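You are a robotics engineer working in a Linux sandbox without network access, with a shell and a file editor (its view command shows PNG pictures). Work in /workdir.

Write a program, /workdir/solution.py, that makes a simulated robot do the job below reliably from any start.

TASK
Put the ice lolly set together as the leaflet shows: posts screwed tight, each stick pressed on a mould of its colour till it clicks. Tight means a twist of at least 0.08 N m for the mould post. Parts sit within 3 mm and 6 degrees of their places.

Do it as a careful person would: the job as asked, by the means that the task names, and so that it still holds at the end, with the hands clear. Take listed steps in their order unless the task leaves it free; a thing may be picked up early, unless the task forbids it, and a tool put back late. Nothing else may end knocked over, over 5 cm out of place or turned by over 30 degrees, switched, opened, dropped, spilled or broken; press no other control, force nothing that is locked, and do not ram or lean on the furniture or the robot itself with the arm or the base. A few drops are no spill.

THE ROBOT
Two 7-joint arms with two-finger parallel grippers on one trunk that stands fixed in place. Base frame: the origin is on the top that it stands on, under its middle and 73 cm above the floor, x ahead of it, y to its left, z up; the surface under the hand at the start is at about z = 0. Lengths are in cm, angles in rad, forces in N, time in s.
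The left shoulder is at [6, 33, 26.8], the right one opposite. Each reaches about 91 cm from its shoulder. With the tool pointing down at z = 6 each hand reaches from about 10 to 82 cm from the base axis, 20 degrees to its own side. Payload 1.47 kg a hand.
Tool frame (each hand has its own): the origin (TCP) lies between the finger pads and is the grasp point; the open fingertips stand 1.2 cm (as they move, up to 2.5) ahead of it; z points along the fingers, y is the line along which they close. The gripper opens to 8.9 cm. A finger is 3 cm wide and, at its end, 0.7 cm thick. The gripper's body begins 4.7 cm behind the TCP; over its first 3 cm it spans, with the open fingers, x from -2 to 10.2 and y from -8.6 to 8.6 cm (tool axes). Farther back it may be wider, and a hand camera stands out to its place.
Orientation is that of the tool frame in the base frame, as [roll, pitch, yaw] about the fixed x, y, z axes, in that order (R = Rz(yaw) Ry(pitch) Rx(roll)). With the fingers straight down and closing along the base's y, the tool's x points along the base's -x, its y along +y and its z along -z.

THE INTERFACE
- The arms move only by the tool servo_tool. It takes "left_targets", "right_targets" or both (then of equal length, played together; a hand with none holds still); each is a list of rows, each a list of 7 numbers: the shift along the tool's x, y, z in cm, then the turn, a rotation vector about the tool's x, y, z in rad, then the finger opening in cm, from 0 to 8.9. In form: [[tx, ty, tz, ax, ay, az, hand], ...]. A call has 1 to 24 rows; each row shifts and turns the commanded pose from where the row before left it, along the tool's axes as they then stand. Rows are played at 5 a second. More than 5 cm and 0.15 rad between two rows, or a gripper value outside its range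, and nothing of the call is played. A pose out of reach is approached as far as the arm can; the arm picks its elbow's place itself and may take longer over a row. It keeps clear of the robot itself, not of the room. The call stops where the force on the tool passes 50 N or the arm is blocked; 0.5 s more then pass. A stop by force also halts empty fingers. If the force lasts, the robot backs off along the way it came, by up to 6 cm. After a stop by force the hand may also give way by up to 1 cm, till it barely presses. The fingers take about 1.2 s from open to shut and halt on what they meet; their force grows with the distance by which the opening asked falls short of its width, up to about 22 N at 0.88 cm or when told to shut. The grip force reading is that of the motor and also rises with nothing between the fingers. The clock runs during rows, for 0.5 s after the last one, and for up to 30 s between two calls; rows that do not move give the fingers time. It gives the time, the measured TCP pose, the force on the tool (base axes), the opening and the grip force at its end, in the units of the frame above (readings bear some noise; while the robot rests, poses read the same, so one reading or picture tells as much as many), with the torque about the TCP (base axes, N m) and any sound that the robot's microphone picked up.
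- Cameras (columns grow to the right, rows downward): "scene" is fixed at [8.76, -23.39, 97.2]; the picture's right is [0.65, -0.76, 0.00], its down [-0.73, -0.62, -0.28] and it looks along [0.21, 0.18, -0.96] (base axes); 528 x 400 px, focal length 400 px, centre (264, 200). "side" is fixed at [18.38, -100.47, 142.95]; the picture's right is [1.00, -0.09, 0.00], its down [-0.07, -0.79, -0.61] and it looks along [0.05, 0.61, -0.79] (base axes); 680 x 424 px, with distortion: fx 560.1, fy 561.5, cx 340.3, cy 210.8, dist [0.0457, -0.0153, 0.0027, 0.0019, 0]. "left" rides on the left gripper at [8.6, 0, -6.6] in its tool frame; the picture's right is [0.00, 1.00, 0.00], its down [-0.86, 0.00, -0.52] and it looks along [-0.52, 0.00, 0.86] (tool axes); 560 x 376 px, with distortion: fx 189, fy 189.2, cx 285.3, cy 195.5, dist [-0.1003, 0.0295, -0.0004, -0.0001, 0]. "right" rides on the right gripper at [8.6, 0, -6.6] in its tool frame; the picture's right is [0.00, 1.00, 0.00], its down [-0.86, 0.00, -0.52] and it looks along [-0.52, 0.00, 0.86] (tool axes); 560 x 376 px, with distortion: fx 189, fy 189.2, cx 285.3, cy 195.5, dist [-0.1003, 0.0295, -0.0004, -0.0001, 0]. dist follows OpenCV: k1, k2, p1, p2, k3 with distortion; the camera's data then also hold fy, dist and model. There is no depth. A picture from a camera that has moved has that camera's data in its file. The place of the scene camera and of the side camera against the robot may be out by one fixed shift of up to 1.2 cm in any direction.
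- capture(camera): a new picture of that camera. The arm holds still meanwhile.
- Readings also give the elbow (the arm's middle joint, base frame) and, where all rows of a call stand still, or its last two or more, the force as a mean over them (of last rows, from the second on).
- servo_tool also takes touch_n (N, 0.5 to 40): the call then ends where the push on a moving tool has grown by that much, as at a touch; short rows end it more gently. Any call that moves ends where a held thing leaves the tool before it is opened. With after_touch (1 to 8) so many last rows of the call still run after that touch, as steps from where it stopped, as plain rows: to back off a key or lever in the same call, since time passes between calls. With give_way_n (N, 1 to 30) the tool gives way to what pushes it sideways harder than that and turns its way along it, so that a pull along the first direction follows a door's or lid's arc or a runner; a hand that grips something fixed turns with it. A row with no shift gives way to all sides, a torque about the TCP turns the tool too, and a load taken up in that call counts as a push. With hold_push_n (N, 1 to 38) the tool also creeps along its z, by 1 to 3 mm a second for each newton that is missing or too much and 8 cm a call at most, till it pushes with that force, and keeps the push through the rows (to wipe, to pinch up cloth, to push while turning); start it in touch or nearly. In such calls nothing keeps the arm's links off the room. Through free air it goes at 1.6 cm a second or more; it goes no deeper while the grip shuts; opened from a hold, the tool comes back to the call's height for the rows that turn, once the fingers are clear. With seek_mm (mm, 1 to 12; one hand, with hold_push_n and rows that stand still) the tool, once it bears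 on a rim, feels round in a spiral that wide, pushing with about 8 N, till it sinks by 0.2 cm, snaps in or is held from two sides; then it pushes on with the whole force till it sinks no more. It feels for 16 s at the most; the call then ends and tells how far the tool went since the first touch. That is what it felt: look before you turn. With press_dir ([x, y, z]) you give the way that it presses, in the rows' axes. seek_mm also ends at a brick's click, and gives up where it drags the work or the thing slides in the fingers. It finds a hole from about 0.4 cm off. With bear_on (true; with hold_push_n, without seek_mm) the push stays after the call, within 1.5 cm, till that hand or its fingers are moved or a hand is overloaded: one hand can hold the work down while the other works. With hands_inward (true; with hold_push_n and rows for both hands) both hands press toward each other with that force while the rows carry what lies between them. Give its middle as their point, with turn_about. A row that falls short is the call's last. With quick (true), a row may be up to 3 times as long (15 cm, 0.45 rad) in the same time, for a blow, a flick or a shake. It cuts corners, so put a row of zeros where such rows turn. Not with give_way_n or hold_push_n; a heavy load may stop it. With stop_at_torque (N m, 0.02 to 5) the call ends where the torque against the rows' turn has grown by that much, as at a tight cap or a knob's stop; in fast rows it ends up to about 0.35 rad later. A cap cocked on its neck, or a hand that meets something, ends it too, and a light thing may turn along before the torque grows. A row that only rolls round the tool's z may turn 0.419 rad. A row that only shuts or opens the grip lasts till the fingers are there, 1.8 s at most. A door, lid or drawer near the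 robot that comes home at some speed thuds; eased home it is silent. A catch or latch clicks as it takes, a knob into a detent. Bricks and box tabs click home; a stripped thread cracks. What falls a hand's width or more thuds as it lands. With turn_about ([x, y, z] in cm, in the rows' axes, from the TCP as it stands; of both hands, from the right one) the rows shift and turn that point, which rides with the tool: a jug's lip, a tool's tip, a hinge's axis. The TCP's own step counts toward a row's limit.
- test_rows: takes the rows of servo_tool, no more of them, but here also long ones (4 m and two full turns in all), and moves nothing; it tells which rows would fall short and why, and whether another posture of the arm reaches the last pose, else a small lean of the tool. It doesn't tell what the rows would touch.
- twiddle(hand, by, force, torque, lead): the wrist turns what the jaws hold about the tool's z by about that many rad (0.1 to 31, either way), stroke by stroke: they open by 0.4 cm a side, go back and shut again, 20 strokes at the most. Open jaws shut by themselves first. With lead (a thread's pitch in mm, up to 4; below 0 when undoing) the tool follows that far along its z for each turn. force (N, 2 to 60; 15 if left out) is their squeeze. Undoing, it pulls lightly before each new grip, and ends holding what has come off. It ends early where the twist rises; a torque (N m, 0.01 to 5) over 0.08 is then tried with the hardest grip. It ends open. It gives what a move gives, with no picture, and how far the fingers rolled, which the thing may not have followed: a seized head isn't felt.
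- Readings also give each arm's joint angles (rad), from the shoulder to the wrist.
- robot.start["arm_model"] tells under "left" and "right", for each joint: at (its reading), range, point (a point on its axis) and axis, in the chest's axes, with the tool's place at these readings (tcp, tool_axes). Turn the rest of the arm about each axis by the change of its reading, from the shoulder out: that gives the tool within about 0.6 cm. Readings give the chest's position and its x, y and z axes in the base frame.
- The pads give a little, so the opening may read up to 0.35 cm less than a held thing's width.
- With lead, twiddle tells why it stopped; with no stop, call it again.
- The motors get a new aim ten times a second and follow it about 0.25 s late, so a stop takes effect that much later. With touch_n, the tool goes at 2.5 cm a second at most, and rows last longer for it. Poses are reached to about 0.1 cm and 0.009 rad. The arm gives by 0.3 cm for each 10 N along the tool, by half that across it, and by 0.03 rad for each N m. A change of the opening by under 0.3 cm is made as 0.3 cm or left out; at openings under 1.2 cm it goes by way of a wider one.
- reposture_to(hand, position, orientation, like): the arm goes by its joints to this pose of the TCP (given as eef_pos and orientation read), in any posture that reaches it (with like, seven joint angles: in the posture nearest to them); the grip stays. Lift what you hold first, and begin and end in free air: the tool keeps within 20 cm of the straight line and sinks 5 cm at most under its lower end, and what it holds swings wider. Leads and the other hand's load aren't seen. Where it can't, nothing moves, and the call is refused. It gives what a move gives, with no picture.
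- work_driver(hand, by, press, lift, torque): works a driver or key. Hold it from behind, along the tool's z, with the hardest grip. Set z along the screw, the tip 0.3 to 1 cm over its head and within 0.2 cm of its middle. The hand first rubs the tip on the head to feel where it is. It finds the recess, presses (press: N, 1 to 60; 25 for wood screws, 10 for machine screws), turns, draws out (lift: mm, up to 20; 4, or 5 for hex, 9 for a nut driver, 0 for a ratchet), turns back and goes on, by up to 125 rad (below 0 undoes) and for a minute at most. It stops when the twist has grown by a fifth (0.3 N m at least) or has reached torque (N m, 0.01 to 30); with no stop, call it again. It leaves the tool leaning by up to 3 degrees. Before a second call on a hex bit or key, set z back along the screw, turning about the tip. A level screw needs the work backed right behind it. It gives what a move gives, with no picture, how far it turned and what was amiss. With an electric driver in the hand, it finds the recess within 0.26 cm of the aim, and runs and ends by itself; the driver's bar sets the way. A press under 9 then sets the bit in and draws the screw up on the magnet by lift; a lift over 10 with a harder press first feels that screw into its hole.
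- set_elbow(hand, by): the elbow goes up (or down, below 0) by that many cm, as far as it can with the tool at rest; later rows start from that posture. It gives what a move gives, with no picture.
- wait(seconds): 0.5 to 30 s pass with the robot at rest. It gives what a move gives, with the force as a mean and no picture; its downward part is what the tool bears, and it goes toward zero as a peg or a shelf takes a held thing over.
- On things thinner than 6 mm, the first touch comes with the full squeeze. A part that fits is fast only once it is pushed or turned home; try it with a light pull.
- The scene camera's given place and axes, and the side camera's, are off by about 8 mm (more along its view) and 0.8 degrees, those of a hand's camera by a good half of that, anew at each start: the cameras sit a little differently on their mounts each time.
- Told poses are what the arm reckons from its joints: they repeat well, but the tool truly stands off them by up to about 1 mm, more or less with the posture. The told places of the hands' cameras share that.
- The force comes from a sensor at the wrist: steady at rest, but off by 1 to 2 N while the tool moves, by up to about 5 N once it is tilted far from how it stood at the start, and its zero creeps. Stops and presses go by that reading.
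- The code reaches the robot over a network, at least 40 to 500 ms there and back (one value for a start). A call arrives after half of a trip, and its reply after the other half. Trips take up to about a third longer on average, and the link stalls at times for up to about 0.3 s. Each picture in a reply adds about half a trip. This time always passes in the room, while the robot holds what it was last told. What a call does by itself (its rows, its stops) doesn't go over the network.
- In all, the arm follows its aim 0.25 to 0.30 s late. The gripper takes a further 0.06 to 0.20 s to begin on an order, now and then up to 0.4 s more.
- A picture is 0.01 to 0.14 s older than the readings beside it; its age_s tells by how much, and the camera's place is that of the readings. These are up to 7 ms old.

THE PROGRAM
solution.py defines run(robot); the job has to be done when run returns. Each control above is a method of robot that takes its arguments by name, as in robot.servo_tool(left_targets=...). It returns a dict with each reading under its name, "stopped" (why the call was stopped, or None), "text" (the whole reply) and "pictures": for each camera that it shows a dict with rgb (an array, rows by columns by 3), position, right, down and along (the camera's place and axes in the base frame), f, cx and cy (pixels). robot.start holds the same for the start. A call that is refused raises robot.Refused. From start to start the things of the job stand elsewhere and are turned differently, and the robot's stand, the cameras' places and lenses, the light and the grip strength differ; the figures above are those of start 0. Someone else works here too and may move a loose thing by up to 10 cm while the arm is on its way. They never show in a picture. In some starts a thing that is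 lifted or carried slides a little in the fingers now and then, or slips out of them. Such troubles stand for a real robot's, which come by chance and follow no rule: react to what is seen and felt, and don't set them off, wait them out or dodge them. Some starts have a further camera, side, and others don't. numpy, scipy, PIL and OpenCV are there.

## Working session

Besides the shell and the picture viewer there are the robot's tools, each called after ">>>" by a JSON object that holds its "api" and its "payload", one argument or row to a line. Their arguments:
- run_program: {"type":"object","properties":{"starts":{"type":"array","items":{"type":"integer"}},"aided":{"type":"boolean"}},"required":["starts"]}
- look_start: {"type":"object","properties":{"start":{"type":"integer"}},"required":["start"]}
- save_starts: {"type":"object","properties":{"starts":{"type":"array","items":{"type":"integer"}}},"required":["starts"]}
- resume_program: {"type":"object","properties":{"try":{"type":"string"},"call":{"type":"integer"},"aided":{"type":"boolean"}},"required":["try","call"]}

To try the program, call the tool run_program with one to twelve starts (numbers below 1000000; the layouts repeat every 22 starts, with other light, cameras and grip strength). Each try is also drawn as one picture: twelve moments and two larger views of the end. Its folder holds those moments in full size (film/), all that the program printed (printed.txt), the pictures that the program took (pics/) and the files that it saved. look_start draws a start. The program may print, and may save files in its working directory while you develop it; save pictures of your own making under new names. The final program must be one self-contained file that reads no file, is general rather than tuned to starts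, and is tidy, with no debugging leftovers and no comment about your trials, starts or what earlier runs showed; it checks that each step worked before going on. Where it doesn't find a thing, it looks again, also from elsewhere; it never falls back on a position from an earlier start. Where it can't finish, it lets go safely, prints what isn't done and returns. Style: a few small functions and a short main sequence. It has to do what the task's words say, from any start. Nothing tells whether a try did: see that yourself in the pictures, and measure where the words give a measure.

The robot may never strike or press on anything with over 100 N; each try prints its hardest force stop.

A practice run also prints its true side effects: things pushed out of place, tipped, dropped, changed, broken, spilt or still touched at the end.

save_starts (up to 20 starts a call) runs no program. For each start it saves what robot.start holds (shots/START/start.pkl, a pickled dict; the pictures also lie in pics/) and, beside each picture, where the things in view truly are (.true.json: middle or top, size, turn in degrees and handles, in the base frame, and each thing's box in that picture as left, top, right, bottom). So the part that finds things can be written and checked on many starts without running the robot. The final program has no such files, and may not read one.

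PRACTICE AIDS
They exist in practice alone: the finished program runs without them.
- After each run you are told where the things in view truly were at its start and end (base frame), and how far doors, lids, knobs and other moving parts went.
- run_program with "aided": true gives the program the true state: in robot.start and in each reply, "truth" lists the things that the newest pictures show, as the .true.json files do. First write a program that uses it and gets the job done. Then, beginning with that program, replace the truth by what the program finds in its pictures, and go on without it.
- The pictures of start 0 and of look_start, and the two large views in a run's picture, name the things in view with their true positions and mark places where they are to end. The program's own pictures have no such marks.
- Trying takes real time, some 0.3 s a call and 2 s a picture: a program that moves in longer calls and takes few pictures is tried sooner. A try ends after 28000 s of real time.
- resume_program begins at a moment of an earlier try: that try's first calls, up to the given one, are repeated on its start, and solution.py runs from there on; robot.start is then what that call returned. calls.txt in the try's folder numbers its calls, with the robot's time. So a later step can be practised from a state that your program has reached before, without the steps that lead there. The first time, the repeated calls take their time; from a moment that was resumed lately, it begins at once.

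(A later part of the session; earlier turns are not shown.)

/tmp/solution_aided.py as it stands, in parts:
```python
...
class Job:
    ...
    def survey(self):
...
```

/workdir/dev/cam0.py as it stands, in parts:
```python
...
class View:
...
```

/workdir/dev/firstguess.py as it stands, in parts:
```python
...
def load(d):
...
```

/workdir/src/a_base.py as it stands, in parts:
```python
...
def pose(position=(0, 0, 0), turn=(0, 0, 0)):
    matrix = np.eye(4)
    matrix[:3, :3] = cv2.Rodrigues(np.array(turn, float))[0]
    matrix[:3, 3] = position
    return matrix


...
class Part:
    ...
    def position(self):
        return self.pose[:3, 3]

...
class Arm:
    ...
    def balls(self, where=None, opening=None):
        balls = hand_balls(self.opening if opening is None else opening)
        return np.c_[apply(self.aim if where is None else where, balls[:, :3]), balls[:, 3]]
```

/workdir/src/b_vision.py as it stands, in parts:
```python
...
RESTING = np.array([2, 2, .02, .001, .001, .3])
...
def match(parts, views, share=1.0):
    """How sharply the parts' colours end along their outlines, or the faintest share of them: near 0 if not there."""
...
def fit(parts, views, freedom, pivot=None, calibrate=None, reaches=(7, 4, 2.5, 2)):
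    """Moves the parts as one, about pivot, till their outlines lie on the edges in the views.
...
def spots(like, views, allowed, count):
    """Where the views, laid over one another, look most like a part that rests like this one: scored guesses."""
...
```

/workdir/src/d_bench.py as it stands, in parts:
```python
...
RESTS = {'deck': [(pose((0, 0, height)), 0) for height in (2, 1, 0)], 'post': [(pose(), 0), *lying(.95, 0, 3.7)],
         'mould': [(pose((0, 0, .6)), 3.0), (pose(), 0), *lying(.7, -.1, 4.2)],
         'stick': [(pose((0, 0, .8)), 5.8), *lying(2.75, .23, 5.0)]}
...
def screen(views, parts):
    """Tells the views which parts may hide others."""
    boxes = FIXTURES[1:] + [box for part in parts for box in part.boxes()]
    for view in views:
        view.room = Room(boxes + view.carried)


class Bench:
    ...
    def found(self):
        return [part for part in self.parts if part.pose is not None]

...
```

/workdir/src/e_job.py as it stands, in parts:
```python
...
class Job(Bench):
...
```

```bash
cd /workdir; cat dev/spread.py; cat dev/measure.py; tail -20 dev/ends3.txt; ls -la dev/*.txt; ls runs/081_start240; ls runs/081_start240/pics | tail -24; du -sh runs; df -h /workdir | tail -1
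```

```text
import sys, numpy as np
np.set_printoptions(precision=1, suppress=True, linewidth=170, floatmode='fixed')
slots = np.array([(x, y) for x in (-5.6, 0, 5.6) for y in (2.6, -2.6)]); M=[];S=[];D=[]
for line in sys.stdin:
    name, base, deck, moulds, posts, sticks = line.split('|')
    num = lambda s, n: np.array(s.split(), float).reshape(-1, n)
    b=num(base,3)[0]; p=num(posts,2); c=(b[:2]+p.sum(0))/3
    yp=np.degrees(np.arctan2(*(p[1]-p[0])[::-1])); yaw=np.radians(np.clip(yp,b[2]-.5,b[2]+.5)); R=np.array([[np.cos(yaw),-np.sin(yaw)],[np.sin(yaw),np.cos(yaw)]])
    def off(rows):
        l=(rows[:,:2]-c)@R; i=np.linalg.norm(slots[:,None]-l[None],axis=2).argmin(1); return 10*(l[i]-slots)
    m,s=off(num(moulds,3)),off(num(sticks,3)); d=10*(num(deck,3)[0,:2]-c)@R; M.append(m);S.append(s);D.append(d)
    print(name,'deck',d,'mould max %.1f stick max %.1f stick-mould %.1f'%tuple(np.linalg.norm(v,axis=1).max() for v in (m,s,s-m)),'stick x',s[:,0],'y',s[:,1])
M,S=np.array(M),np.array(S)
for n,v in (('mould',M),('stick',S),('stick-mould',S-M)): print(n,'mean',v.mean((0,1)),'sd',v.std((0,1)).round(2).tolist(),'per slot x',v.mean(0)[:,0])
"""stdin rows: start | base x y yaw | deck | 6 moulds | 2 posts (x y) | 6 sticks -> worst offset (mm) and turn (deg)"""
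import sys, numpy as np
for line in sys.stdin:
    if not line.strip(): continue
    name, base, deck, moulds, posts, sticks = line.split('|')
    num = lambda s, n: np.array(s.split(), float).reshape(-1, n)
    bx, by, byaw = num(base, 3)[0]; c, s = np.cos(np.radians(byaw)), np.sin(np.radians(byaw))
    slots = [(x, y) for x in (5.6, 0, -5.6) for y in (2.6, -2.6)]; out = []
    for kind, rows, places in (('deck', num(deck, 3), [(0, 0)]), ('moulds', num(moulds, 3), slots), ('posts', num(posts, 2), [(9.9, 0), (-9.9, 0)]), ('sticks', num(sticks, 3), slots)):
        local = (rows[:, :2] - (bx, by)) @ np.array([[c, -s], [s, c]])
        d = np.linalg.norm(local[:, None] - np.array(places)[None], axis=2)
        assert len(set(d.argmin(1))) == len(places) == len(rows)
        turn = abs((rows[:, 2] - byaw + 90) % 180 - 90).max() if rows.shape[1] == 3 else 0
        out.append(f'{kind} {10 * d.min(1).max():.1f}mm/{turn:.0f}deg')
    print(name, *out)
246|26.9 -5.7 -97|27.0 -5.8 -97|25.1 0.1 -97 30.2 -0.6 -97 29.6 -6.2 -97 24.4 -5.5 -95 23.7 -10.9 -98 28.8 -11.7 -95|28.2 4.1 25.7 -15.5|25.1 0.2 -97 30.2 -0.5 -97 29.6 -6.1 -97 24.4 -5.4 84 28.8 -11.6 -97 23.7 -11.0 -97
247|28.0 -20.6 -90|28.1 -20.7 -90|25.4 -15.1 -90 30.6 -15.1 -90 25.4 -20.8 -90 30.6 -20.8 -90 25.5 -26.4 -90 30.6 -26.4 -90|28.0 -10.7 28.1 -30.5|30.6 -15.2 -90 25.4 -15.0 -89 25.4 -20.8 -90 30.6 -20.8 -89 25.5 -26.3 -90 30.6 -26.4 -90
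248|31.0 -22.5 -84|31.0 -22.5 -85|33.1 -16.8 -85 27.8 -17.3 -84 28.3 -22.8 -85 33.6 -22.3 -84 28.9 -28.5 -85 34.0 -28.0 -87|30.0 -12.7 31.9 -32.4|33.1 -16.7 -85 27.8 -17.2 -85 28.3 -22.8 -85 33.6 -22.2 -85 28.9 -28.4 -85 34.0 -27.9 -87
249|25.0 -20.5 -73|24.9 -20.5 -73|25.7 -14.4 -73 20.8 -15.9 -73 22.3 -21.2 -73 27.4 -19.7 -73 24.0 -26.6 -73 29.1 -25.1 -73|22.1 -11.0 27.9 -29.9|20.8 -15.8 -73 25.7 -14.4 -73 22.4 -21.3 -73 27.4 -19.7 -73 24.0 -26.6 -73 29.1 -25.1 -73
250|25.8 -32.9 -95|25.8 -33.0 -95|23.6 -27.1 -96 28.8 -27.7 -96 23.2 -32.7 -95 28.4 -33.1 -95 22.8 -38.3 -95 28.0 -38.7 -98|26.6 -23.1 25.0 -42.8|28.8 -27.6 -94 23.6 -27.0 -94 23.2 -32.8 -95 28.4 -33.2 -96 28.0 -38.7 -94 22.8 -38.4 -95
252|25.3 -34.8 -86|25.2 -34.8 -86|27.5 -29.1 -86 22.2 -29.4 -86 27.8 -34.7 -86 22.6 -35.0 -86 23.0 -40.5 -86 28.2 -40.3 -86|24.6 -24.9 25.9 -44.7|27.5 -29.0 -86 22.2 -29.5 -86 27.8 -34.6 -87 22.6 -34.9 -86 28.2 -40.3 -86 23.0 -40.6 -87
253|24.8 -0.4 -89|24.8 -0.5 -89|27.2 5.0 -87 22.0 4.9 -88 27.5 -0.6 -89 22.2 -0.7 -88 22.4 -6.3 -91 27.5 -6.0 -89|24.6 9.4 25.0 -10.3|27.2 5.1 -88 22.0 5.0 -88 27.5 -0.4 -88 22.2 -0.6 91 27.5 -6.1 -88 22.4 -6.2 -89
254|26.9 -32.3 -68|26.9 -32.4 -69|27.3 -26.2 -68 22.4 -28.2 -68 24.4 -33.4 111 29.3 -31.4 -69 31.3 -36.7 112 26.5 -38.5 111|23.3 -23.1 30.5 -41.5|22.4 -28.1 -67 27.3 -26.3 -69 29.2 -31.4 -68 24.4 -33.4 -68 31.3 -36.7 -67 26.5 -38.5 -69
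-rw-r--r-- 1 agent agent 4575 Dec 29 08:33 dev/ends.txt
-rw-r--r-- 1 agent agent 1327 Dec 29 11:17 dev/ends2.txt
-rw-r--r-- 1 agent agent 1852 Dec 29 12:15 dev/ends3.txt
-rw-r--r-- 1 agent agent 2702 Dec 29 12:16 dev/first_all.txt
-rw-r--r-- 1 agent agent  988 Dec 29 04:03 dev/play.txt
-rw-r--r-- 1 agent agent  339 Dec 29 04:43 dev/strokes.txt
-rw-r--r-- 1 agent agent  796 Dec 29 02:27 dev/twist.txt
calls.txt
film
film.png
pics
printed.txt
solution.py
510_left.json
510_left.png
512_left.json
512_left.png
515_left.json
515_left.png
517_left.json
517_left.png
522_left.json
522_left.png
532_left.json
532_left.png
536_left.json
536_left.png
546_left.json
546_left.png
549_left.json
549_left.png
551_left.json
551_left.png
553_left.json
553_left.png
555_left.json
555_left.png
5.5G	runs
/dev/vda        252G  7.0G   75G   9% /
```

```bash
cd /workdir; cat > dev/firstguess3.py <<'E'
import sys,time; sys.path.insert(0,'/workdir/dev')
from firstguess import *
for line in open('dev/first_all.txt'):
    d=line.split()[0]
    arms,views=load(d)
    by={a:[v for v in views if v.arm is a] for a in arms.values()}
    rows=[]
    for k,(sc,g) in enumerate(spots(Part('deck','white',*RESTS['deck'][0]),views,True,25)):
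        qs=[];fs=[]
        for own in by.values():
            qs.append(fit([g],own,RESTING)); fs.append(match([g],own,.5))
        rows.append((sum(qs),k,qs,fs,g.position[:2].copy()))
    o=sorted(rows,key=lambda r:-r[0]); b=o[0]
    other=[r for r in o if norm(r[4]-b[4])>2][0]
    f=lambda r:'q %.2f %.2f faint %.2f %.2f rank %d'%(*r[2],*r[3],r[1])
    print(d,f(b),b[4],'|',f(other),other[4]-b[4],flush=True)
E
python dev/firstguess3.py
```

```text
runs/082_start254 q 0.67 0.66 faint 0.44 0.49 rank 0 [ 41.8 -29.3] | q 0.08 0.15 faint -0.04 -0.08 rank 5 [ 9.2 -0.3]
runs/082_start253 q 0.70 0.68 faint 0.49 0.44 rank 0 [41. -2.] | q 0.18 0.20 faint -0.13 -0.06 rank 3 [4.  0.8]
runs/082_start252 q 0.73 0.78 faint 0.46 0.56 rank 0 [ 37.3 -35.3] | q 0.04 0.21 faint -0.09 -0.01 rank 11 [ 6.  76.1]
runs/082_start250 q 0.87 0.76 faint 0.60 0.59 rank 0 [ 43.6 -30.8] | q 0.35 0.30 faint -0.00 -0.01 rank 1 [ 4.  -0.1]
runs/082_start249 q 0.81 0.80 faint 0.57 0.61 rank 0 [ 41.4 -23.3] | q 0.26 0.25 faint -0.10 -0.05 rank 4 [5.4 0.2]
runs/082_start248 q 0.78 0.67 faint 0.55 0.42 rank 0 [ 44.1 -23.2] | q 0.29 0.23 faint -0.01 -0.02 rank 1 [ 4.  -0.3]
runs/082_start247 q 0.87 0.82 faint 0.59 0.64 rank 0 [ 41.1 -20. ] | q 0.06 0.18 faint -0.05 -0.09 rank 4 [ 9.2 -0.2]
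runs/082_start246 q 0.77 0.67 faint 0.52 0.42 rank 7 [42.4 -2. ] | q 0.23 0.10 faint -0.03 -0.14 rank 4 [5.5 0.4]
runs/081_start245 q 0.64 0.57 faint 0.48 0.33 rank 0 [ 43.3 -12.9] | q 0.20 0.20 faint -0.01 -0.02 rank 7 [ 4.2 -0.2]
runs/081_start244 q 0.68 0.72 faint 0.47 0.51 rank 0 [39.4 -1.5] | q 0.15 0.20 faint -0.03 -0.03 rank 4 [ 9.  -2.1]
runs/081_start243 q 0.70 0.78 faint 0.52 0.59 rank 0 [42.9 -1.4] | q 0.27 0.46 faint -0.02 0.05 rank 18 [-0.  -5.3]
runs/081_start242 q 0.73 0.70 faint 0.53 0.53 rank 0 [42.3 -2.2] | q 0.25 0.25 faint -0.02 0.01 rank 3 [ 4.5 -0.1]
runs/081_start241 q 0.68 0.86 faint 0.47 0.65 rank 0 [41.7 -9.6] | q 0.20 0.29 faint -0.08 -0.07 rank 8 [ 5.4 -0.2]
runs/081_start240 q 0.66 0.73 faint 0.47 0.56 rank 0 [43.5 -1.3] | q 0.22 0.45 faint -0.01 0.06 rank 21 [-0.4 -5.6]
runs/078_start237 q 0.74 0.77 faint 0.53 0.57 rank 0 [43.7 -0.1] | q 0.28 0.05 faint -0.08 -0.04 rank 1 [ 4.6 -0.2]
runs/078_start234 q 0.72 0.77 faint 0.52 0.60 rank 0 [43.  -0.8] | q 0.41 0.47 faint 0.05 0.06 rank 12 [ 0.  -5.5]
runs/078_start230 q 0.72 0.73 faint 0.41 0.56 rank 0 [ 37.8 -35.7] | q 0.09 0.13 faint -0.04 -0.01 rank 5 [ 5.9 77. ]
runs/077_start251 q 0.56 0.77 faint 0.38 0.58 rank 0 [43.  -9.5] | q 0.17 0.23 faint -0.02 -0.03 rank 8 [ 4.6 -0.1]
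runs/077_start239 q 0.71 0.60 faint 0.49 0.42 rank 0 [40.  -1.9] | q 0.09 0.16 faint -0.11 -0.04 rank 12 [2.2 2.5]
runs/077_start238 q 0.66 0.84 faint 0.46 0.67 rank 0 [ 40.9 -12.6] | q 0.25 0.25 faint 0.00 -0.01 rank 18 [-4.1 -0.3]
runs/077_start236 q 0.62 0.81 faint 0.42 0.57 rank 0 [38.  -9.9] | q 0.12 0.20 faint -0.04 -0.03 rank 15 [9.5 3.6]
runs/077_start235 q 0.69 0.83 faint 0.48 0.63 rank 0 [ 43.4 -11. ] | q 0.23 0.29 faint -0.09 -0.01 rank 2 [ 4.  -0.2]
```

```bash
cd /workdir; python dev/spread.py < dev/ends3.txt; python dev/measure.py < dev/ends3.txt; cat dev/surv.py; echo ------; cat dev/fake.py; echo -----; cat dev/resume.sh; cat dev/shim.py
```

```text
246 deck [0.9 0.8] mould max 1.9 stick max 1.1 stick-mould 1.0 stick x [ 0.3 -0.2  0.6  0.2  0.2  0.7] y [-0.2  0.3  1.0  0.5 -0.0  0.6]
247 deck [1.0 0.7] mould max 2.2 stick max 2.2 stick-mould 1.0 stick x [ 2.1 -0.1  2.1  1.9  2.1  0.9] y [-0.1 -0.1 -0.3 -0.3 -0.6  0.4]
248 deck [-0.3  0.4] mould max 1.7 stick max 1.0 stick-mould 1.0 stick x [-0.0 -0.1 -0.8  0.1  0.3  0.4] y [ 0.8 -0.4  0.5 -0.8 -1.0 -0.2]
249 deck [ 0.0 -1.1] mould max 2.2 stick max 1.6 stick-mould 1.4 stick x [ 0.1 -0.9 -0.3  0.3  0.3 -0.3] y [-1.5 -0.5 -0.8 -1.3 -0.4 -1.6]
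250 deck [0.7 0.1] mould max 1.4 stick max 1.5 stick-mould 1.0 stick x [ 0.4 -1.4  0.6  0.8 -0.3  0.9] y [-0.4 -0.7  0.1 -0.0  0.6  0.5]
252 deck [-0.0 -0.7] mould max 1.1 stick max 1.6 stick-mould 1.0 stick x [-0.4  1.1 -0.3 -0.7  0.8  0.4] y [ 0.1 -1.1 -0.6 -0.7 -0.3 -0.4]
253 deck [ 0.7 -0.0] mould max 2.4 stick max 1.5 stick-mould 2.0 stick x [1.2 1.1 0.2 1.1 1.2 1.2] y [-0.9 -0.9  1.0 -0.0 -0.2  0.8]
254 deck [ 0.9 -0.4] mould max 1.7 stick max 1.7 stick-mould 1.0 stick x [1.6 0.4 0.1 1.1 1.1 0.2] y [-0.3 -0.5 -1.3 -1.3 -1.2 -0.4]
mould mean [ 0.8 -0.3] sd [0.87, 0.68] per slot x [1.0 0.7 0.8 0.7 0.8 0.5]
stick mean [ 0.5 -0.3] sd [0.78, 0.66] per slot x [ 0.7 -0.0  0.3  0.6  0.7  0.5]
stick-mould mean [-0.3  0.0] sd [0.82, 0.2] per slot x [-0.4 -0.7 -0.5 -0.1 -0.1 -0.0]
246 deck 1.4mm/0deg moulds 2.2mm/2deg posts 1.0mm/0deg sticks 1.5mm/1deg
247 deck 1.4mm/0deg moulds 2.2mm/0deg posts 1.0mm/0deg sticks 2.0mm/1deg
248 deck 0.0mm/1deg moulds 2.7mm/3deg posts 1.5mm/0deg sticks 2.0mm/3deg
249 deck 1.0mm/0deg moulds 2.2mm/0deg posts 0.7mm/0deg sticks 1.5mm/0deg
250 deck 1.0mm/0deg moulds 1.7mm/3deg posts 0.9mm/0deg sticks 1.7mm/1deg
252 deck 1.0mm/0deg moulds 1.3mm/0deg posts 0.9mm/0deg sticks 1.6mm/1deg
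253 deck 1.0mm/0deg moulds 2.8mm/2deg posts 1.0mm/0deg sticks 1.9mm/1deg
254 deck 1.0mm/1deg moulds 2.1mm/1deg posts 1.1mm/0deg sticks 2.1mm/1deg
exec(open('/workdir/dev/vis.py').read())
import glob
def survey_views(run,first,job):
    vs=[]
    for k in range(first,first+12):
        r=pickle.load(open(f'/workdir/runs/{run}/{k:03d}_survey.pkl','rb'));arm=getattr(job,r['side']);arm.mount,arm.white=r['mount'],r['white'];vs.append(mkview(r,arm))
    return vs
def surveys(run):
    fs=sorted(glob.glob(f'/workdir/runs/{run}/*_survey.pkl'));ns=[int(f.split('/')[-1][:3]) for f in fs][4:] if '000_survey' in fs[0] else [int(f.split('/')[-1][:3]) for f in fs]
    return ns[::12]
def state_before(run):
    return sorted(int(f.split('_')[-1][:-4]) for f in glob.glob(f'/workdir/runs/{run}/state_*.pkl'))
def falls(part,views):
    out=[]
    for v in views:
        _,px,n=v.outline(part)
        if len(px):out.append(v.fall(part.colour,px[None]-1.8*n,px[None]+1.8*n)[0])
    return np.concatenate(out) if out else np.zeros(1)
def inside(part,views):
    out=[]
    for v in views:
        P=apply(part.pose,[(0,0,z) for z in np.linspace(1,5.5,8)]);px=v.project(P);k=v.shows(px)&~v.room.hides(v.eye[:3,3],P,part)
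        out+=list(sample(v.map(part.colour),px[None])[0][k])
    return np.mean(out) if out else 0
------
"""kinematic stand-in for the robot, to catch coding errors offline"""
import pickle,json,glob,numpy as np,sys,os,runpy,time
from scipy.spatial.transform import Rotation as Rot
class Fake:
    def __init__(s,n):
        s.start=pickle.load(open(f'/workdir/shots/{n}/start.pkl','rb'));s.r={k:v for k,v in s.start.items() if k!='pictures'};s.r['stopped']=None;s.r['text']='t: 0'
        T={}
        for f in glob.glob(f'/workdir/shots/{n}/pics/*.true.json'):
            for t in json.load(open(f))['things']:T[(t['name'],tuple(t['centre']))]=dict(t,box=[5,5,9,9])
        s.truth=list(T.values());s.t=0;s.calls=0;s.held={};s.n=0
    def q7(s,side):
        p=s.r[side+'_eef_pos'];R=Rot.from_euler('xyz',s.r[side+'_orientation']).as_matrix();sg=1 if side=='left' else -1
        w=np.array(p)-24.7*R[:,2];a=np.arctan2(R[1,0],R[0,0])-np.arctan2(w[1]-33*sg,w[0]-6)
        s.r[side+'_joint angles']=[0]*6+[sg*((a+np.pi)%(2*np.pi)-np.pi)]
    def servo_tool(s,**k):
        side='left' if 'left_targets' in k else 'right';rows=k[side+'_targets'];assert 1<=len(rows)<=24
        p=np.array(s.r[side+'_eef_pos'],float);R=Rot.from_euler('xyz',s.r[side+'_orientation']).as_matrix()
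        for r in rows:
            assert np.linalg.norm(r[:3])<=5,r
            assert np.linalg.norm(r[3:6])<=(0.419 if np.linalg.norm(r[3:5])<1e-3 else 0.15),r
            assert 0<=r[6]<=8.9
            p=p+R@r[:3];R=R@Rot.from_rotvec(r[3:6]).as_matrix()
        s.r[side+'_eef_pos']=list(p);s.r[side+'_orientation']=list(Rot.from_matrix(R).as_euler('xyz'));g=rows[-1][6]
        s.r['stopped']=None;s.r['text']='t: %.1f'%s.t;s.r['t']=s.t
        if g==0:
            if side not in s.held:
                t=min(s.truth,key=lambda t:np.linalg.norm(np.array(t['centre'])-p-R[:,2]*3));a=np.radians(t['yaw']);al=abs(R[0,1]*np.cos(a)+R[1,1]*np.sin(a))>.7
                w={'mould post':(1.9,1.9),'mould deck':(2.8,2.8),'lolly mould':(2.26,4.5),'lolly stick':(.8,1.6),'mould base':(0,0)}[t['name']][int(al)]
                s.held[side]=(t,R.T@(t['centre']-p),w,R.T@[np.cos(a),np.sin(a),0])
            t,o,g,u=s.held[side];t['centre']=list(p+R@o);t['yaw']=np.degrees(np.arctan2((R@u)[1],(R@u)[0]))
            if t['name']=='lolly stick':s.r['text']+='\nheard: snap'
        else:s.held.pop(side,None)
        if 'stop_at_torque' in k:
            s.n+=1
            if s.n%6 in(5,0):s.r['stopped']='x';s.r['text']+='amount asked'
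        s.r[side+'_grip_width']=g;s.t+=.7+.2*len(rows);s.calls+=1;s.q7(side)
        return dict(s.r)
    def reposture_to(s,hand,position,orientation,like):
        s.r[hand+'_eef_pos']=position;s.r[hand+'_orientation']=orientation;s.q7(hand);return dict(s.r)
    def test_rows(s,**k):
        assert len(list(k.values())[0])<=24;return {'text':'ok'}
    def wait(s,seconds):return dict(s.r)
    def capture(s,camera):return {'pictures':{camera:{'rgb':np.zeros((10,10,3))}},'truth':[dict(t) for t in s.truth]}
os.makedirs('/tmp/fk',exist_ok=True);os.chdir('/tmp/fk')
for n in sys.argv[1:]:
    f=Fake(int(n));t=time.time();print('=====',n)
    try:runpy.run_path('/workdir/solution.py')['run'](f)
    except Exception as e:
        import traceback;traceback.print_exc()
    print('sim',f.t,'calls',f.calls,'cpu',time.time()-t)
-----
#!/bin/bash
# dev/resume.sh <run folder> <call> [python lines]: builds solution.py with that saved state
cd /workdir
python3 - "$@" <<'PY'
import sys,base64
open('dev/extra.py','w').write('\n'+(f"STATE={base64.b64encode(open(f'runs/{sys.argv[1]}/state_{sys.argv[2]}.pkl','rb').read())!r}\n" if sys.argv[1]!='-' else '')+'\n'.join(sys.argv[3:])+'\n')
PY
dev/build.sh dev/shim.py dev/extra.py


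# ==== development shim
import pickle, time, traceback
NAMES={'base':'mould base','deck':'mould deck','post':'mould post','mould':'lolly mould','stick':'lolly stick'}
HALF={'base':.95,'deck':.2,'post':3.7,'mould':4.2,'stick':5.1}
DEV={'calls':0,'n':0,'t':0,'truth':None,'job':None}
def log(*a):
    with open('log.txt','a') as f: print(*[np.round(x,2).tolist() if isinstance(x,(np.ndarray,float)) else x for x in a],file=f)
def patch(owner,name):
    def deco(f):
        old=getattr(owner,name) if owner else globals()[name]
        new=lambda *a,**k:f(old,*a,**k)
        setattr(owner,name,new) if owner else globals().__setitem__(name,new)
    return deco
def err(part):
    ts=[t for t in DEV['truth'] or [] if t['name']==NAMES[part.kind]]
    if not ts or part.pose is None:return ''
    mid=apply(part.pose,(0,0,HALF[part.kind]));t=min(ts,key=lambda t:norm(mid-t['centre']))
    e=np.r_[mid-t['centre'],0 if part.kind=='post' else np.degrees(wrap(2*(yaw_of(part.pose)-np.radians(t['yaw'])))/2),t['tilt']]
    return ('BIG ' if norm(e[:3])>.25 or abs(e[3])>2.5 else 'e ')+str(np.round(e,2).tolist())
class Proxy:
    def __init__(s,r):s._r=r
    def __getattr__(s,n):
        f=getattr(s._r,n)
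        if n in('start','Refused') or not callable(f):return f
        def g(*a,**k):
            try:r=f(*a,**k)
            except s._r.Refused as e:
                log('   REFUSED',n,str(e)[:150]);raise
            DEV['t']=r.get('t',DEV['t']);DEV['calls']+=1
            if n=='capture':DEV['truth']=r.get('truth')
            if n=='test_rows':
                if 'fall short' in r['text']:log('   TEST',r['text'][:160].replace('\n',' '))
            else:
                for l in r['text'].split('\n'):
                    if 'heard' in l:log('   HEARD',r['t'],l)
                if n in('set_elbow','reposture_to'):log('   ',n,k['hand'],r[k['hand']+'_joint angles'])
                if 'out of reach' in r['text'] or r['stopped'] and not any(w in r['text'] for w in('was asked','amount asked','it sank')):log('   STOP',r['t'],n,r['stopped'] or 'reach')
            return r
        return g
@patch(Trouble,'__init__')
def _(old,s,*a):
    log('   TROUBLE',DEV['t'],*a,[f.name for f in traceback.extract_stack()[:-2] if f.name not in('_','<lambda>')][-4:]);Exception.__init__(s,*a)
@patch(Bench,'look')
def _(old,s,arm,where=None):
    v=old(s,arm,where);tag=[f.name for f in traceback.extract_stack() if f.name not in('_','<lambda>','<listcomp>')][-1]
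    pickle.dump(dict(pic=v.picture,side=arm.side,tool=arm.pose,width=arm.width,mount=arm.mount,white=arm.white,truth=DEV['truth'],tag=tag,
        parts=[(p.kind,p.colour,p.pose,p.placed,p.rack) for p in s.parts],hands=s.other(arm).balls() if s.steadying else None,
        index=s.parts.index(DEV['part']) if DEV.get('part') else None),open(f"{DEV['n']:03d}_{tag}.pkl",'wb'));DEV['n']+=1
    return v
@patch(Bench,'survey')
def _(old,s):
    t=time.process_time();old(s);log('survey',DEV['t'],'cpu',time.process_time()-t,'pic',DEV['n'])
    for p in s.parts:
        if (not p.placed or p is s.base) and (not s.pending or p.kind==s.pending[0].kind):log('     ',str(p),p.middle,round(np.degrees(yaw_of(p.pose))),'' if p.stands else 'LIES')
@patch(None,'fit')
def _(old,parts,views,*a,**k):
    b=parts[0].pose;q=old(parts,views,*a,**k);tag=[f.name for f in traceback.extract_stack() if f.name not in('_','<lambda>')][-1]
    if tag in('approach','regard','calibrate') or tag=='track' and k['reaches'][0]==3:log('   fit',tag,DEV['n']-1,'q',float(q),'d',float(drift(b,parts[0].pose)),err(parts[0]))
    return q
@patch(Job,'mount')
def _(old,s,kind):
    log('t',DEV['t'],kind,'call',DEV['calls'])
    keep=lambda o:{k:v for k,v in o.__dict__.items() if k not in('robot','arms','left','right','sights') and not callable(v)}
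    P=lambda p:None if p is None else s.parts.index(p)
    st=keep(s);st['parts']=[dict(p.__dict__) for p in s.parts];st['pending']=s.pending and (P(s.pending[0]),s.pending[1])
    for k in('furniture','neighbour'):st[k]=[tuple(b) for b in st[k]]
    del st['base'],st['deck']
    pickle.dump((st,[keep(a)|{'load':None} for a in s.arms]),open(f"state_{DEV['calls']}.pkl",'wb'))
    return old(s,kind)
@patch(Job,'plan')
def _(old,s,part,goals):
    DEV['part']=part;r=old(s,part,goals)
    if not r:log('  NOPLAN',str(part),part.position,len(goals));return r
    if not any(f.name=='approach' for f in traceback.extract_stack()):return r
    arm,pick,width,goal=r
    log('  plan',str(part),arm.side,width,arm.polar(pick),arm.polar(goal@inv(part.pose)@pick));return r
@patch(Job,'relay')
def _(old,s,part):
    log('  RELAY',str(part),part.middle,np.array(s.clearings(part))[:,:2]);old(s,part);log('   set down',part.middle,part.stands)
@patch(Job,'roll_out')
def _(old,s,part):
    log('  DRAW',str(part),part.middle);old(s,part)
@patch(Job,'take')
def _(old,s,*a):
    r=old(s,*a);DEV['seat']=r[1];log('   gripped',r[0].width);return r
def peek(arm):
    if not globals().get('PEEK'):return ''
    tr=arm.robot.capture(camera=arm.side)['truth'];j=DEV['job'];part=j.pending[0];mid=apply(arm.pose@arm.held,(0,0,HALF[part.kind]))
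    t=min([t for t in tr if t['name']==NAMES[part.kind]],key=lambda t:norm(mid-t['centre']));b=[t for t in tr if t['name']=='mould base'][0]
    return f"| true-est {np.round(t['centre']-mid,1).tolist()} tilt {t['tilt']} base {b['centre']} {b['yaw']} {b['tilt']}"
@patch(Job,'finish')
def _(old,s,*a):
    old(s,*a);DEV['done']=DEV.get('done',0)+1
    if DEV['done']==globals().get('ONLY'):raise Done
class Done(Exception):pass
@patch(Arm,'lower')
def _(old,s,d,t,*a):
    r=old(s,d,t,*a)
    if s.held is not None and s.opening==0 and s.width>.3 and 'seat' in DEV:log('   lower',float(d),r,DEV['job'].offset(s,DEV['seat']),s.push,peek(s))
    return r
@patch(Arm,'seek')
def _(old,s,w):
    old(s,w);log('   SEEK',DEV['t'],DEV['job'].offset(s,DEV['seat']),(s.stopped or '')[30:70],peek(s))
@patch(Job,'screw')
def _(old,s,arm,post):
    old(s,arm,post);log('   screwed',float(s.turned))
@patch(Job,'press')
def _(old,s,arm,stick,seat):
    old(s,arm,stick,seat);log('   pressed',s.offset(arm,seat),arm.push)
@patch(Job,'steady')
def _(old,s):
    old(s);log('   steady',s.left.polar(s.left.pose),s.left.push,s.left.joints)
@patch(Job,'__init__')
def _(old,s,robot):
    old(s,robot);DEV['job']=s
    if 'STATE' in globals():
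        import base64
        st,arms=pickle.loads(base64.b64decode(STATE))
        for p,d in zip(s.parts,st.pop('parts')):p.__dict__.update(d)
        for k in('furniture','neighbour'):st[k]=[Box(*b) for b in st[k]]
        if 'leaflet_foot' not in st:del st['furniture'][0];st['leaflet_foot']=st['centre']*[1,1,0]+[7.5,0,0]
        st['pending']=st['pending'] and (s.parts[st['pending'][0]],st['pending'][1])
        for p in s.parts:
            if p.placed and p.seat is None:p.seat=inv(s.base.pose)@p.pose
        s.__dict__.update(st);s.lost=bool(globals().get('LOST'));s.slide_base=lambda:None
        for a,d in zip(s.arms,arms):a.__dict__.update(d)
@patch(None,'run')
def _(old,robot):
    try:old(Proxy(robot))
    except Done:pass
    except Exception:
        log(traceback.format_exc());raise
    log('END',DEV['t'],'cpu',time.process_time(),[str(p) for p in DEV['job'].parts if not p.placed])
@patch(Job,'clear_of_shoulder')
def _(old,s,arm):
    g=old(s,arm);log('  SLIDE',s.base.position,float(np.degrees(yaw_of(s.base.pose))),'->',g[:2,3],float(np.degrees(yaw_of(g))));return g

@patch(Bench,'find_set')
def _(old,s,views):
    r=old(s,views)
    if len(views)==2:log('   DOUBT',DEV['n'],err(s.base))
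    return r

# forced drops, for practice: DROPS = {kind: how many}
@patch(Bench,'travel')
def _(old,s,arm,goal):
    left=globals().get('DROPS',{})
    if arm.load and 'line_up' in [f.name for f in traceback.extract_stack()] and norm((goal-arm.aim)[:2,3])>6 and left.get(arm.load.kind) and id(arm.load) not in DEV.setdefault('dropped',[]):
        left[arm.load.kind]-=1;DEV['dropped'].append(id(arm.load))
        share=np.random.default_rng(int(abs(arm.pose[0,3])*1000)+globals().get('SEED',0)).uniform(.1,1)
        def move(*stops,**k):
            del arm.move
            way=arm.route(stops);n=max(2,int(share*len(way)));arm.play(way[:n-1])
            rows=arm.rows((way[n-1:]+way[-1:]*3)[:3])
            for r in rows:r[6]=arm.width+(1.1 if arm.load.kind=='deck' else 2.5)
            arm.read(s.robot.servo_tool(**{arm.side+'_targets':rows}));arm.aim=arm.pose;log('   DROP',str(arm.load),float(share),arm.pose[:3,3])
            s.robot.wait(seconds=1.5);arm.grip(0);raise Trouble('not dropped')
        arm.move=move
    old(s,arm,goal)

@patch(Job,'roll_out')
def _(old,s,p):
    DEV['rolls']=DEV.get('rolls',0)+1
    if DEV['rolls']>6:raise Done
    old(s,p)

@patch(Job,'crooked')
def _(old,s,share):
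    force=globals().get('FORCE',0)>DEV.get('looks',0);DEV['looks']=DEV.get('looks',0)+1
    r=old(s,0 if force else share)
    tr=DEV['truth'];out=[]
    if not tr:return r
    b=[t for t in tr if t['name']=='mould base'][0]
    ps=np.array([t['centre'][:2] for t in tr if t['name']=='mould post']);c=(np.array(b['centre'][:2])+ps.sum(0))/3 if len(ps)==2 else np.array(b['centre'][:2])
    yaw=np.radians(b['yaw'])
    if len(ps)==2:v=ps[0]-ps[1];yaw+=np.clip(wrap(2*(np.arctan2(v[1],v[0])-yaw))/2,-.0087,.0087)
    T=upright((*c,0),yaw_of(s.base.pose)+wrap(2*(yaw-yaw_of(s.base.pose)))/2)
    for p in s.parts:
        if p.kind=='stick':
            near=lambda name:min([t for t in tr if t['name']==name],key=lambda t:norm(p.position[:2]-t['centre'][:2]))
            rel=lambda name:(near(name)['yaw']-b['yaw']+90)%180-90
            e=10*(apply(inv(s.base.pose),p.position)-p.seat[:3,3]);t=10*(apply(inv(T),near('lolly stick')['centre'])-p.seat[:3,3])
            out.append(f"\n     {'*' if p in r else ' '} seen {e[0]:+.1f} {e[1]:+.1f} {np.degrees(wrap(2*(yaw_of(p.pose)-yaw_of(s.base.pose)))/2):+.1f}  true {t[0]:+.1f} {t[1]:+.1f} {rel('lolly stick'):+.0f},{rel('lolly mould'):+.0f}")
    log('  CROOKED',len(r),*out);return r
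@patch(Arm,'play')
def _(old,s,poses,**k):
    r=old(s,poses,**k)
    if traceback.extract_stack()[-3].name=='set_right':log('   nudge',s.side,10*DEV['job'].offset(s,DEV['seat']),10*(s.pose-s.aim)[:3,3],s.push)
    return r

# TWIST = [rad, ...]: each stick is twisted by that much after its click
@patch(Job,'press')
def _(old,s,arm,stick,seat):
    old(s,arm,stick,seat)
    if globals().get('TWIST'):arm.play([arm.pose@pose(turn=(0,0,TWIST.pop(0)))]*3)
```

```bash
cd /workdir; for d in runs/0[67]* runs/08*; do echo -n "$d:$(ls $d/pics 2>/dev/null | wc -l) "; done; echo; head -40 runs/082_start247/calls.txt | cut -c1-160
```

```text
runs/060_start107:0 runs/060_start108:0 runs/060_start109:0 runs/060_start110:0 runs/060_start111:0 runs/061_start107:0 runs/062_start111:0 runs/062_start112:0 runs/062_start113:0 runs/062_start114:0 runs/063_start121:0 runs/064_start126:0 runs/064_start129:0 runs/064_start133:0 runs/064_start134:0 runs/064_start135:0 runs/064_start143:0 runs/065_start121:0 runs/066_start121:0 runs/067_start121:0 runs/068_start144:0 runs/068_start148:0 runs/068_start152:0 runs/068_start156:0 runs/068_start165:0 runs/069_start156:0 runs/070_start152:0 runs/071_start161:0 runs/071_start162:0 runs/071_start164:0 runs/071_start166:0 runs/071_start167:0 runs/071_start170:0 runs/071_start174:0 runs/071_start178:0 runs/071_start187:0 runs/072_start220:0 runs/073_start221:0 runs/073_start222:0 runs/073_start223:0 runs/073_start224:0 runs/073_start225:0 runs/073_start226:0 runs/074_start227:0 runs/074_start228:0 runs/074_start229:0 runs/074_start230:0 runs/074_start231:0 runs/074_start232:0 runs/074_start233:0 runs/074_start234:0 runs/075_start229:0 runs/076_start232:0 runs/077_start235:132 runs/077_start236:134 runs/077_start237:154 runs/077_start238:132 runs/077_start239:138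 runs/077_start251:134 runs/078_start230:174 runs/078_start234:178 runs/078_start237:192 runs/079_start237:86 runs/080_start234:80 runs/081_start240:164 runs/081_start241:150 runs/081_start242:144 runs/081_start243:144 runs/081_start244:150 runs/081_start245:134 runs/082_start246:168 runs/082_start247:134 runs/082_start248:134 runs/082_start249:160 runs/082_start250:136 runs/082_start252:134 runs/082_start253:136 runs/082_start254:140 
1 1.6 s wait
2 3.7 s servo_tool
3 5.5 s wait
4 11.1 s servo_tool
5 12.6 s reposture_to
6 16.2 s servo_tool
7 16.5 s capture
8 18.8 s servo_tool
9 19.0 s capture
10 23.9 s servo_tool
11 25.9 s reposture_to
12 30.7 s servo_tool
13 31.0 s capture
14 33.5 s servo_tool
15 33.8 s capture
16 37.1 s servo_tool
17 37.5 s capture
18 41.0 s servo_tool
19 41.3 s capture
20 44.8 s servo_tool
21 45.0 s capture
22 48.0 s servo_tool
23 48.2 s capture
24 52.1 s servo_tool
25 58.0 s servo_tool
26 60.8 s servo_tool
27 61.1 s capture
28 64.7 s servo_tool
29 65.0 s capture
30 68.5 s servo_tool
31 68.8 s capture
32 71.7 s servo_tool
33 72.0 s capture
34 81.3 s servo_tool
35 84.3 s servo_tool
36 84.6 s test_rows
37 84.8 s test_rows
38 85.2 s test_rows
39 85.5 s test_rows
40 90.8 s servo_tool
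```

```bash
cd /workdir; cat > dev/replay.py <<'E'
"""offline replay of the first survey from a run's pics; prints the rank and margin of each found part"""
import sys,glob,json,pickle,time,numpy as np,cv2
sys.path.insert(0,'/workdir'); import solution as S; from solution import *
np.set_printoptions(precision=1, suppress=True, linewidth=200)
CAM=pose((8.6,0,-6.6)); CAM[:3,:3]=np.transpose([[0,1,0],[-.857,0,-.515],[-.515,0,.857]])
class R:
    start=pickle.load(open(sorted(glob.glob('/workdir/shots/*/start.pkl'))[0],'rb'))
def pics(d):
    for f in sorted(glob.glob(d+'/pics/[0-9]*_*.png')):
        if '/000_' in f: continue
        j=json.load(open(f[:-4]+'.json')); j=j.get('camera',j) if isinstance(j.get('camera'),dict) else j
        yield f.split('_')[-1][:-4],dict(j,rgb=cv2.imread(f)[...,::-1].copy())
def bench(d,alter=None,skip=0):
    b=Job(R()); stream=pics(d); b.make_way=lambda arm:None; b.all_views=[]
    def look(arm,where=None):
        side,pic=next(stream); assert side==arm.side
        if alter: pic['rgb']=alter(side,pic['rgb'])
        eye=pose(pic['position']); eye[:3,:3]=np.transpose([pic['right'],pic['down'],pic['along']])
        v=View(arm,pic,arm.balls(eye@inv(CAM),8.9)[:-2]); screen([v],b.found()); b.all_views.append(v); return v
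    b.look=look; return b
if __name__=='__main__':
  old=S.spots
  for d in sys.argv[1:]:
    if '246' in d: continue
    log={}
    def spots(like,views,allowed,count):
        out=list(old(like,views,allowed,12)); log[str(like)]=[(s,g.position[:2].copy()) for s,g in out]; return iter(out[:count])
    S.spots=spots; b=bench(d); b.survey(); out=[]
    for name,gs in log.items():
        mine=[p for p in b.parts if str(p)==name]
        ranks=[int(np.argmin([norm(g[1]-p.position[:2]) for g in gs])) for p in mine]
        junk=max([g[0] for g in gs if all(norm(g[1]-p.position[:2])>3.5 for p in mine)])
        out.append('%s %s %.2f/%.2f'%(name.split()[0][:3]+name.split()[1][:2],max(ranks),min(gs[r][0] for r in ranks),junk))
    print(d[5:],*out,sep=' | ',flush=True)
E
time python dev/replay.py $(awk '{print $1}' dev/first_all.txt)
```

```text
082_start254 | whide 0 0.78/0.41 | bluba 0 0.92/0.38 | oramo 1 0.61/0.50 | yelmo 1 0.67/0.47 | purmo 1 0.67/0.49 | orast 1 0.49/0.21 | yelst 1 0.44/0.26 | purst 1 0.48/0.28 | grepo 1 0.81/0.47
082_start253 | whide 0 0.74/0.41 | bluba 0 0.92/0.47 | oramo 1 0.74/0.59 | yelmo 1 0.63/0.56 | purmo 1 0.75/0.56 | orast 1 0.57/0.42 | yelst 1 0.53/0.36 | purst 1 0.49/0.39 | grepo 1 0.83/0.50
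082_start252 | whide 0 0.77/0.52 | bluba 0 0.93/0.43 | oramo 1 0.71/0.50 | yelmo 1 0.59/0.47 | purmo 1 0.71/0.49 | orast 1 0.51/0.25 | yelst 1 0.43/0.27 | purst 1 0.56/0.32 | grepo 1 0.80/0.55
082_start250 | whide 0 0.81/0.56 | bluba 0 0.91/0.39 | oramo 1 0.64/0.55 | yelmo 1 0.67/0.48 | purmo 1 0.64/0.54 | orast 1 0.52/0.27 | yelst 1 0.50/0.28 | purst 1 0.50/0.33 | grepo 1 0.88/0.56
082_start249 | whide 0 0.81/0.45 | bluba 0 0.91/0.38 | oramo 1 0.63/0.58 | yelmo 1 0.61/0.52 | purmo 1 0.69/0.53 | orast 1 0.55/0.22 | yelst 1 0.47/0.26 | purst 1 0.53/0.26 | grepo 1 0.73/0.49
082_start248 | whide 0 0.77/0.43 | bluba 0 0.94/0.42 | oramo 1 0.71/0.50 | yelmo 1 0.65/0.41 | purmo 1 0.65/0.47 | orast 1 0.53/0.35 | yelst 1 0.42/0.36 | purst 1 0.48/0.32 | grepo 1 0.78/0.51
082_start247 | whide 0 0.77/0.45 | bluba 0 0.93/0.45 | oramo 1 0.70/0.56 | yelmo 1 0.65/0.54 | purmo 1 0.67/0.54 | orast 1 0.52/0.25 | yelst 1 0.51/0.32 | purst 1 0.52/0.30 | grepo 1 0.75/0.50
081_start245 | whide 0 0.79/0.47 | bluba 0 0.93/0.42 | oramo 1 0.69/0.55 | yelmo 1 0.64/0.54 | purmo 1 0.64/0.54 | orast 1 0.54/0.25 | yelst 1 0.46/0.33 | purst 1 0.51/0.30 | grepo 1 0.82/0.51
081_start244 | whide 0 0.74/0.39 | bluba 0 0.90/0.46 | oramo 1 0.75/0.66 | yelmo 1 0.59/0.53 | purmo 1 0.77/0.60 | orast 1 0.48/0.39 | yelst 1 0.52/0.35 | purst 1 0.50/0.44 | grepo 1 0.87/0.48
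081_start243 | whide 0 0.79/0.48 | bluba 0 0.92/0.44 | oramo 1 0.63/0.54 | yelmo 1 0.61/0.54 | purmo 1 0.69/0.54 | orast 1 0.55/0.31 | yelst 1 0.46/0.30 | purst 1 0.50/0.40 | grepo 1 0.82/0.54
081_start242 | whide 0 0.78/0.46 | bluba 0 0.94/0.39 | oramo 1 0.71/0.60 | yelmo 1 0.59/0.49 | purmo 1 0.74/0.55 | orast 1 0.52/0.41 | yelst 1 0.45/0.38 | purst 1 0.47/0.41 | grepo 1 0.74/0.58
081_start241 | whide 0 0.79/0.50 | bluba 0 0.94/0.39 | oramo 1 0.62/0.59 | yelmo 2 0.56/0.57 | purmo 1 0.60/0.57 | orast 1 0.57/0.27 | yelst 1 0.52/0.28 | purst 1 0.55/0.29 | grepo 1 0.85/0.51
081_start240 | whide 0 0.75/0.49 | bluba 0 0.91/0.43 | oramo 1 0.62/0.61 | yelmo 1 0.62/0.56 | purmo 1 0.71/0.53 | orast 1 0.56/0.29 | yelst 1 0.38/0.30 | purst 1 0.51/0.38 | grepo 1 0.83/0.55
078_start237 | whide 0 0.74/0.43 | bluba 0 0.94/0.39 | oramo 1 0.64/0.58 | yelmo 1 0.65/0.56 | purmo 1 0.66/0.55 | orast 1 0.49/0.36 | yelst 1 0.49/0.35 | purst 1 0.46/0.35 | grepo 1 0.84/0.50
078_start234 | whide 0 0.78/0.45 | bluba 0 0.92/0.38 | oramo 1 0.68/0.60 | yelmo 1 0.60/0.53 | purmo 1 0.73/0.59 | orast 1 0.56/0.39 | yelst 1 0.50/0.30 | purst 1 0.52/0.37 | grepo 1 0.70/0.53
078_start230 | whide 0 0.76/0.48 | bluba 0 0.92/0.39 | oramo 1 0.69/0.50 | yelmo 1 0.56/0.46 | purmo 1 0.71/0.49 | orast 1 0.51/0.24 | yelst 1 0.47/0.26 | purst 1 0.52/0.33 | grepo 1 0.75/0.51
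077_start251 | whide 0 0.76/0.43 | bluba 0 0.93/0.40 | oramo 1 0.67/0.66 | yelmo 1 0.62/0.56 | purmo 1 0.71/0.58 | orast 1 0.60/0.31 | yelst 1 0.52/0.37 | purst 1 0.54/0.31 | grepo 1 0.77/0.49
077_start239 | whide 0 0.73/0.41 | bluba 0 0.94/0.43 | oramo 1 0.68/0.63 | yelmo 2 0.59/0.60 | purmo 1 0.72/0.51 | orast 1 0.57/0.37 | yelst 1 0.45/0.34 | purst 1 0.53/0.35 | grepo 1 0.81/0.51
077_start238 | whide 0 0.80/0.45 | bluba 0 0.93/0.39 | oramo 1 0.66/0.57 | yelmo 1 0.61/0.47 | purmo 1 0.69/0.58 | orast 1 0.53/0.29 | yelst 1 0.44/0.28 | purst 1 0.47/0.32 | grepo 1 0.86/0.55
077_start236 | whide 0 0.78/0.40 | bluba 0 0.91/0.40 | oramo 1 0.70/0.54 | yelmo 1 0.62/0.57 | purmo 1 0.67/0.52 | orast 1 0.51/0.29 | yelst 1 0.52/0.33 | purst 1 0.54/0.28 | grepo 1 0.83/0.47
077_start235 | whide 0 0.84/0.56 | bluba 0 0.94/0.40 | oramo 1 0.62/0.59 | yelmo 1 0.54/0.48 | purmo 1 0.59/0.57 | orast 1 0.51/0.30 | yelst 1 0.39/0.29 | purst 1 0.46/0.27 | grepo 1 0.77/0.56
real	1m23.463s
user	1m22.780s
sys	0m0.752s
```

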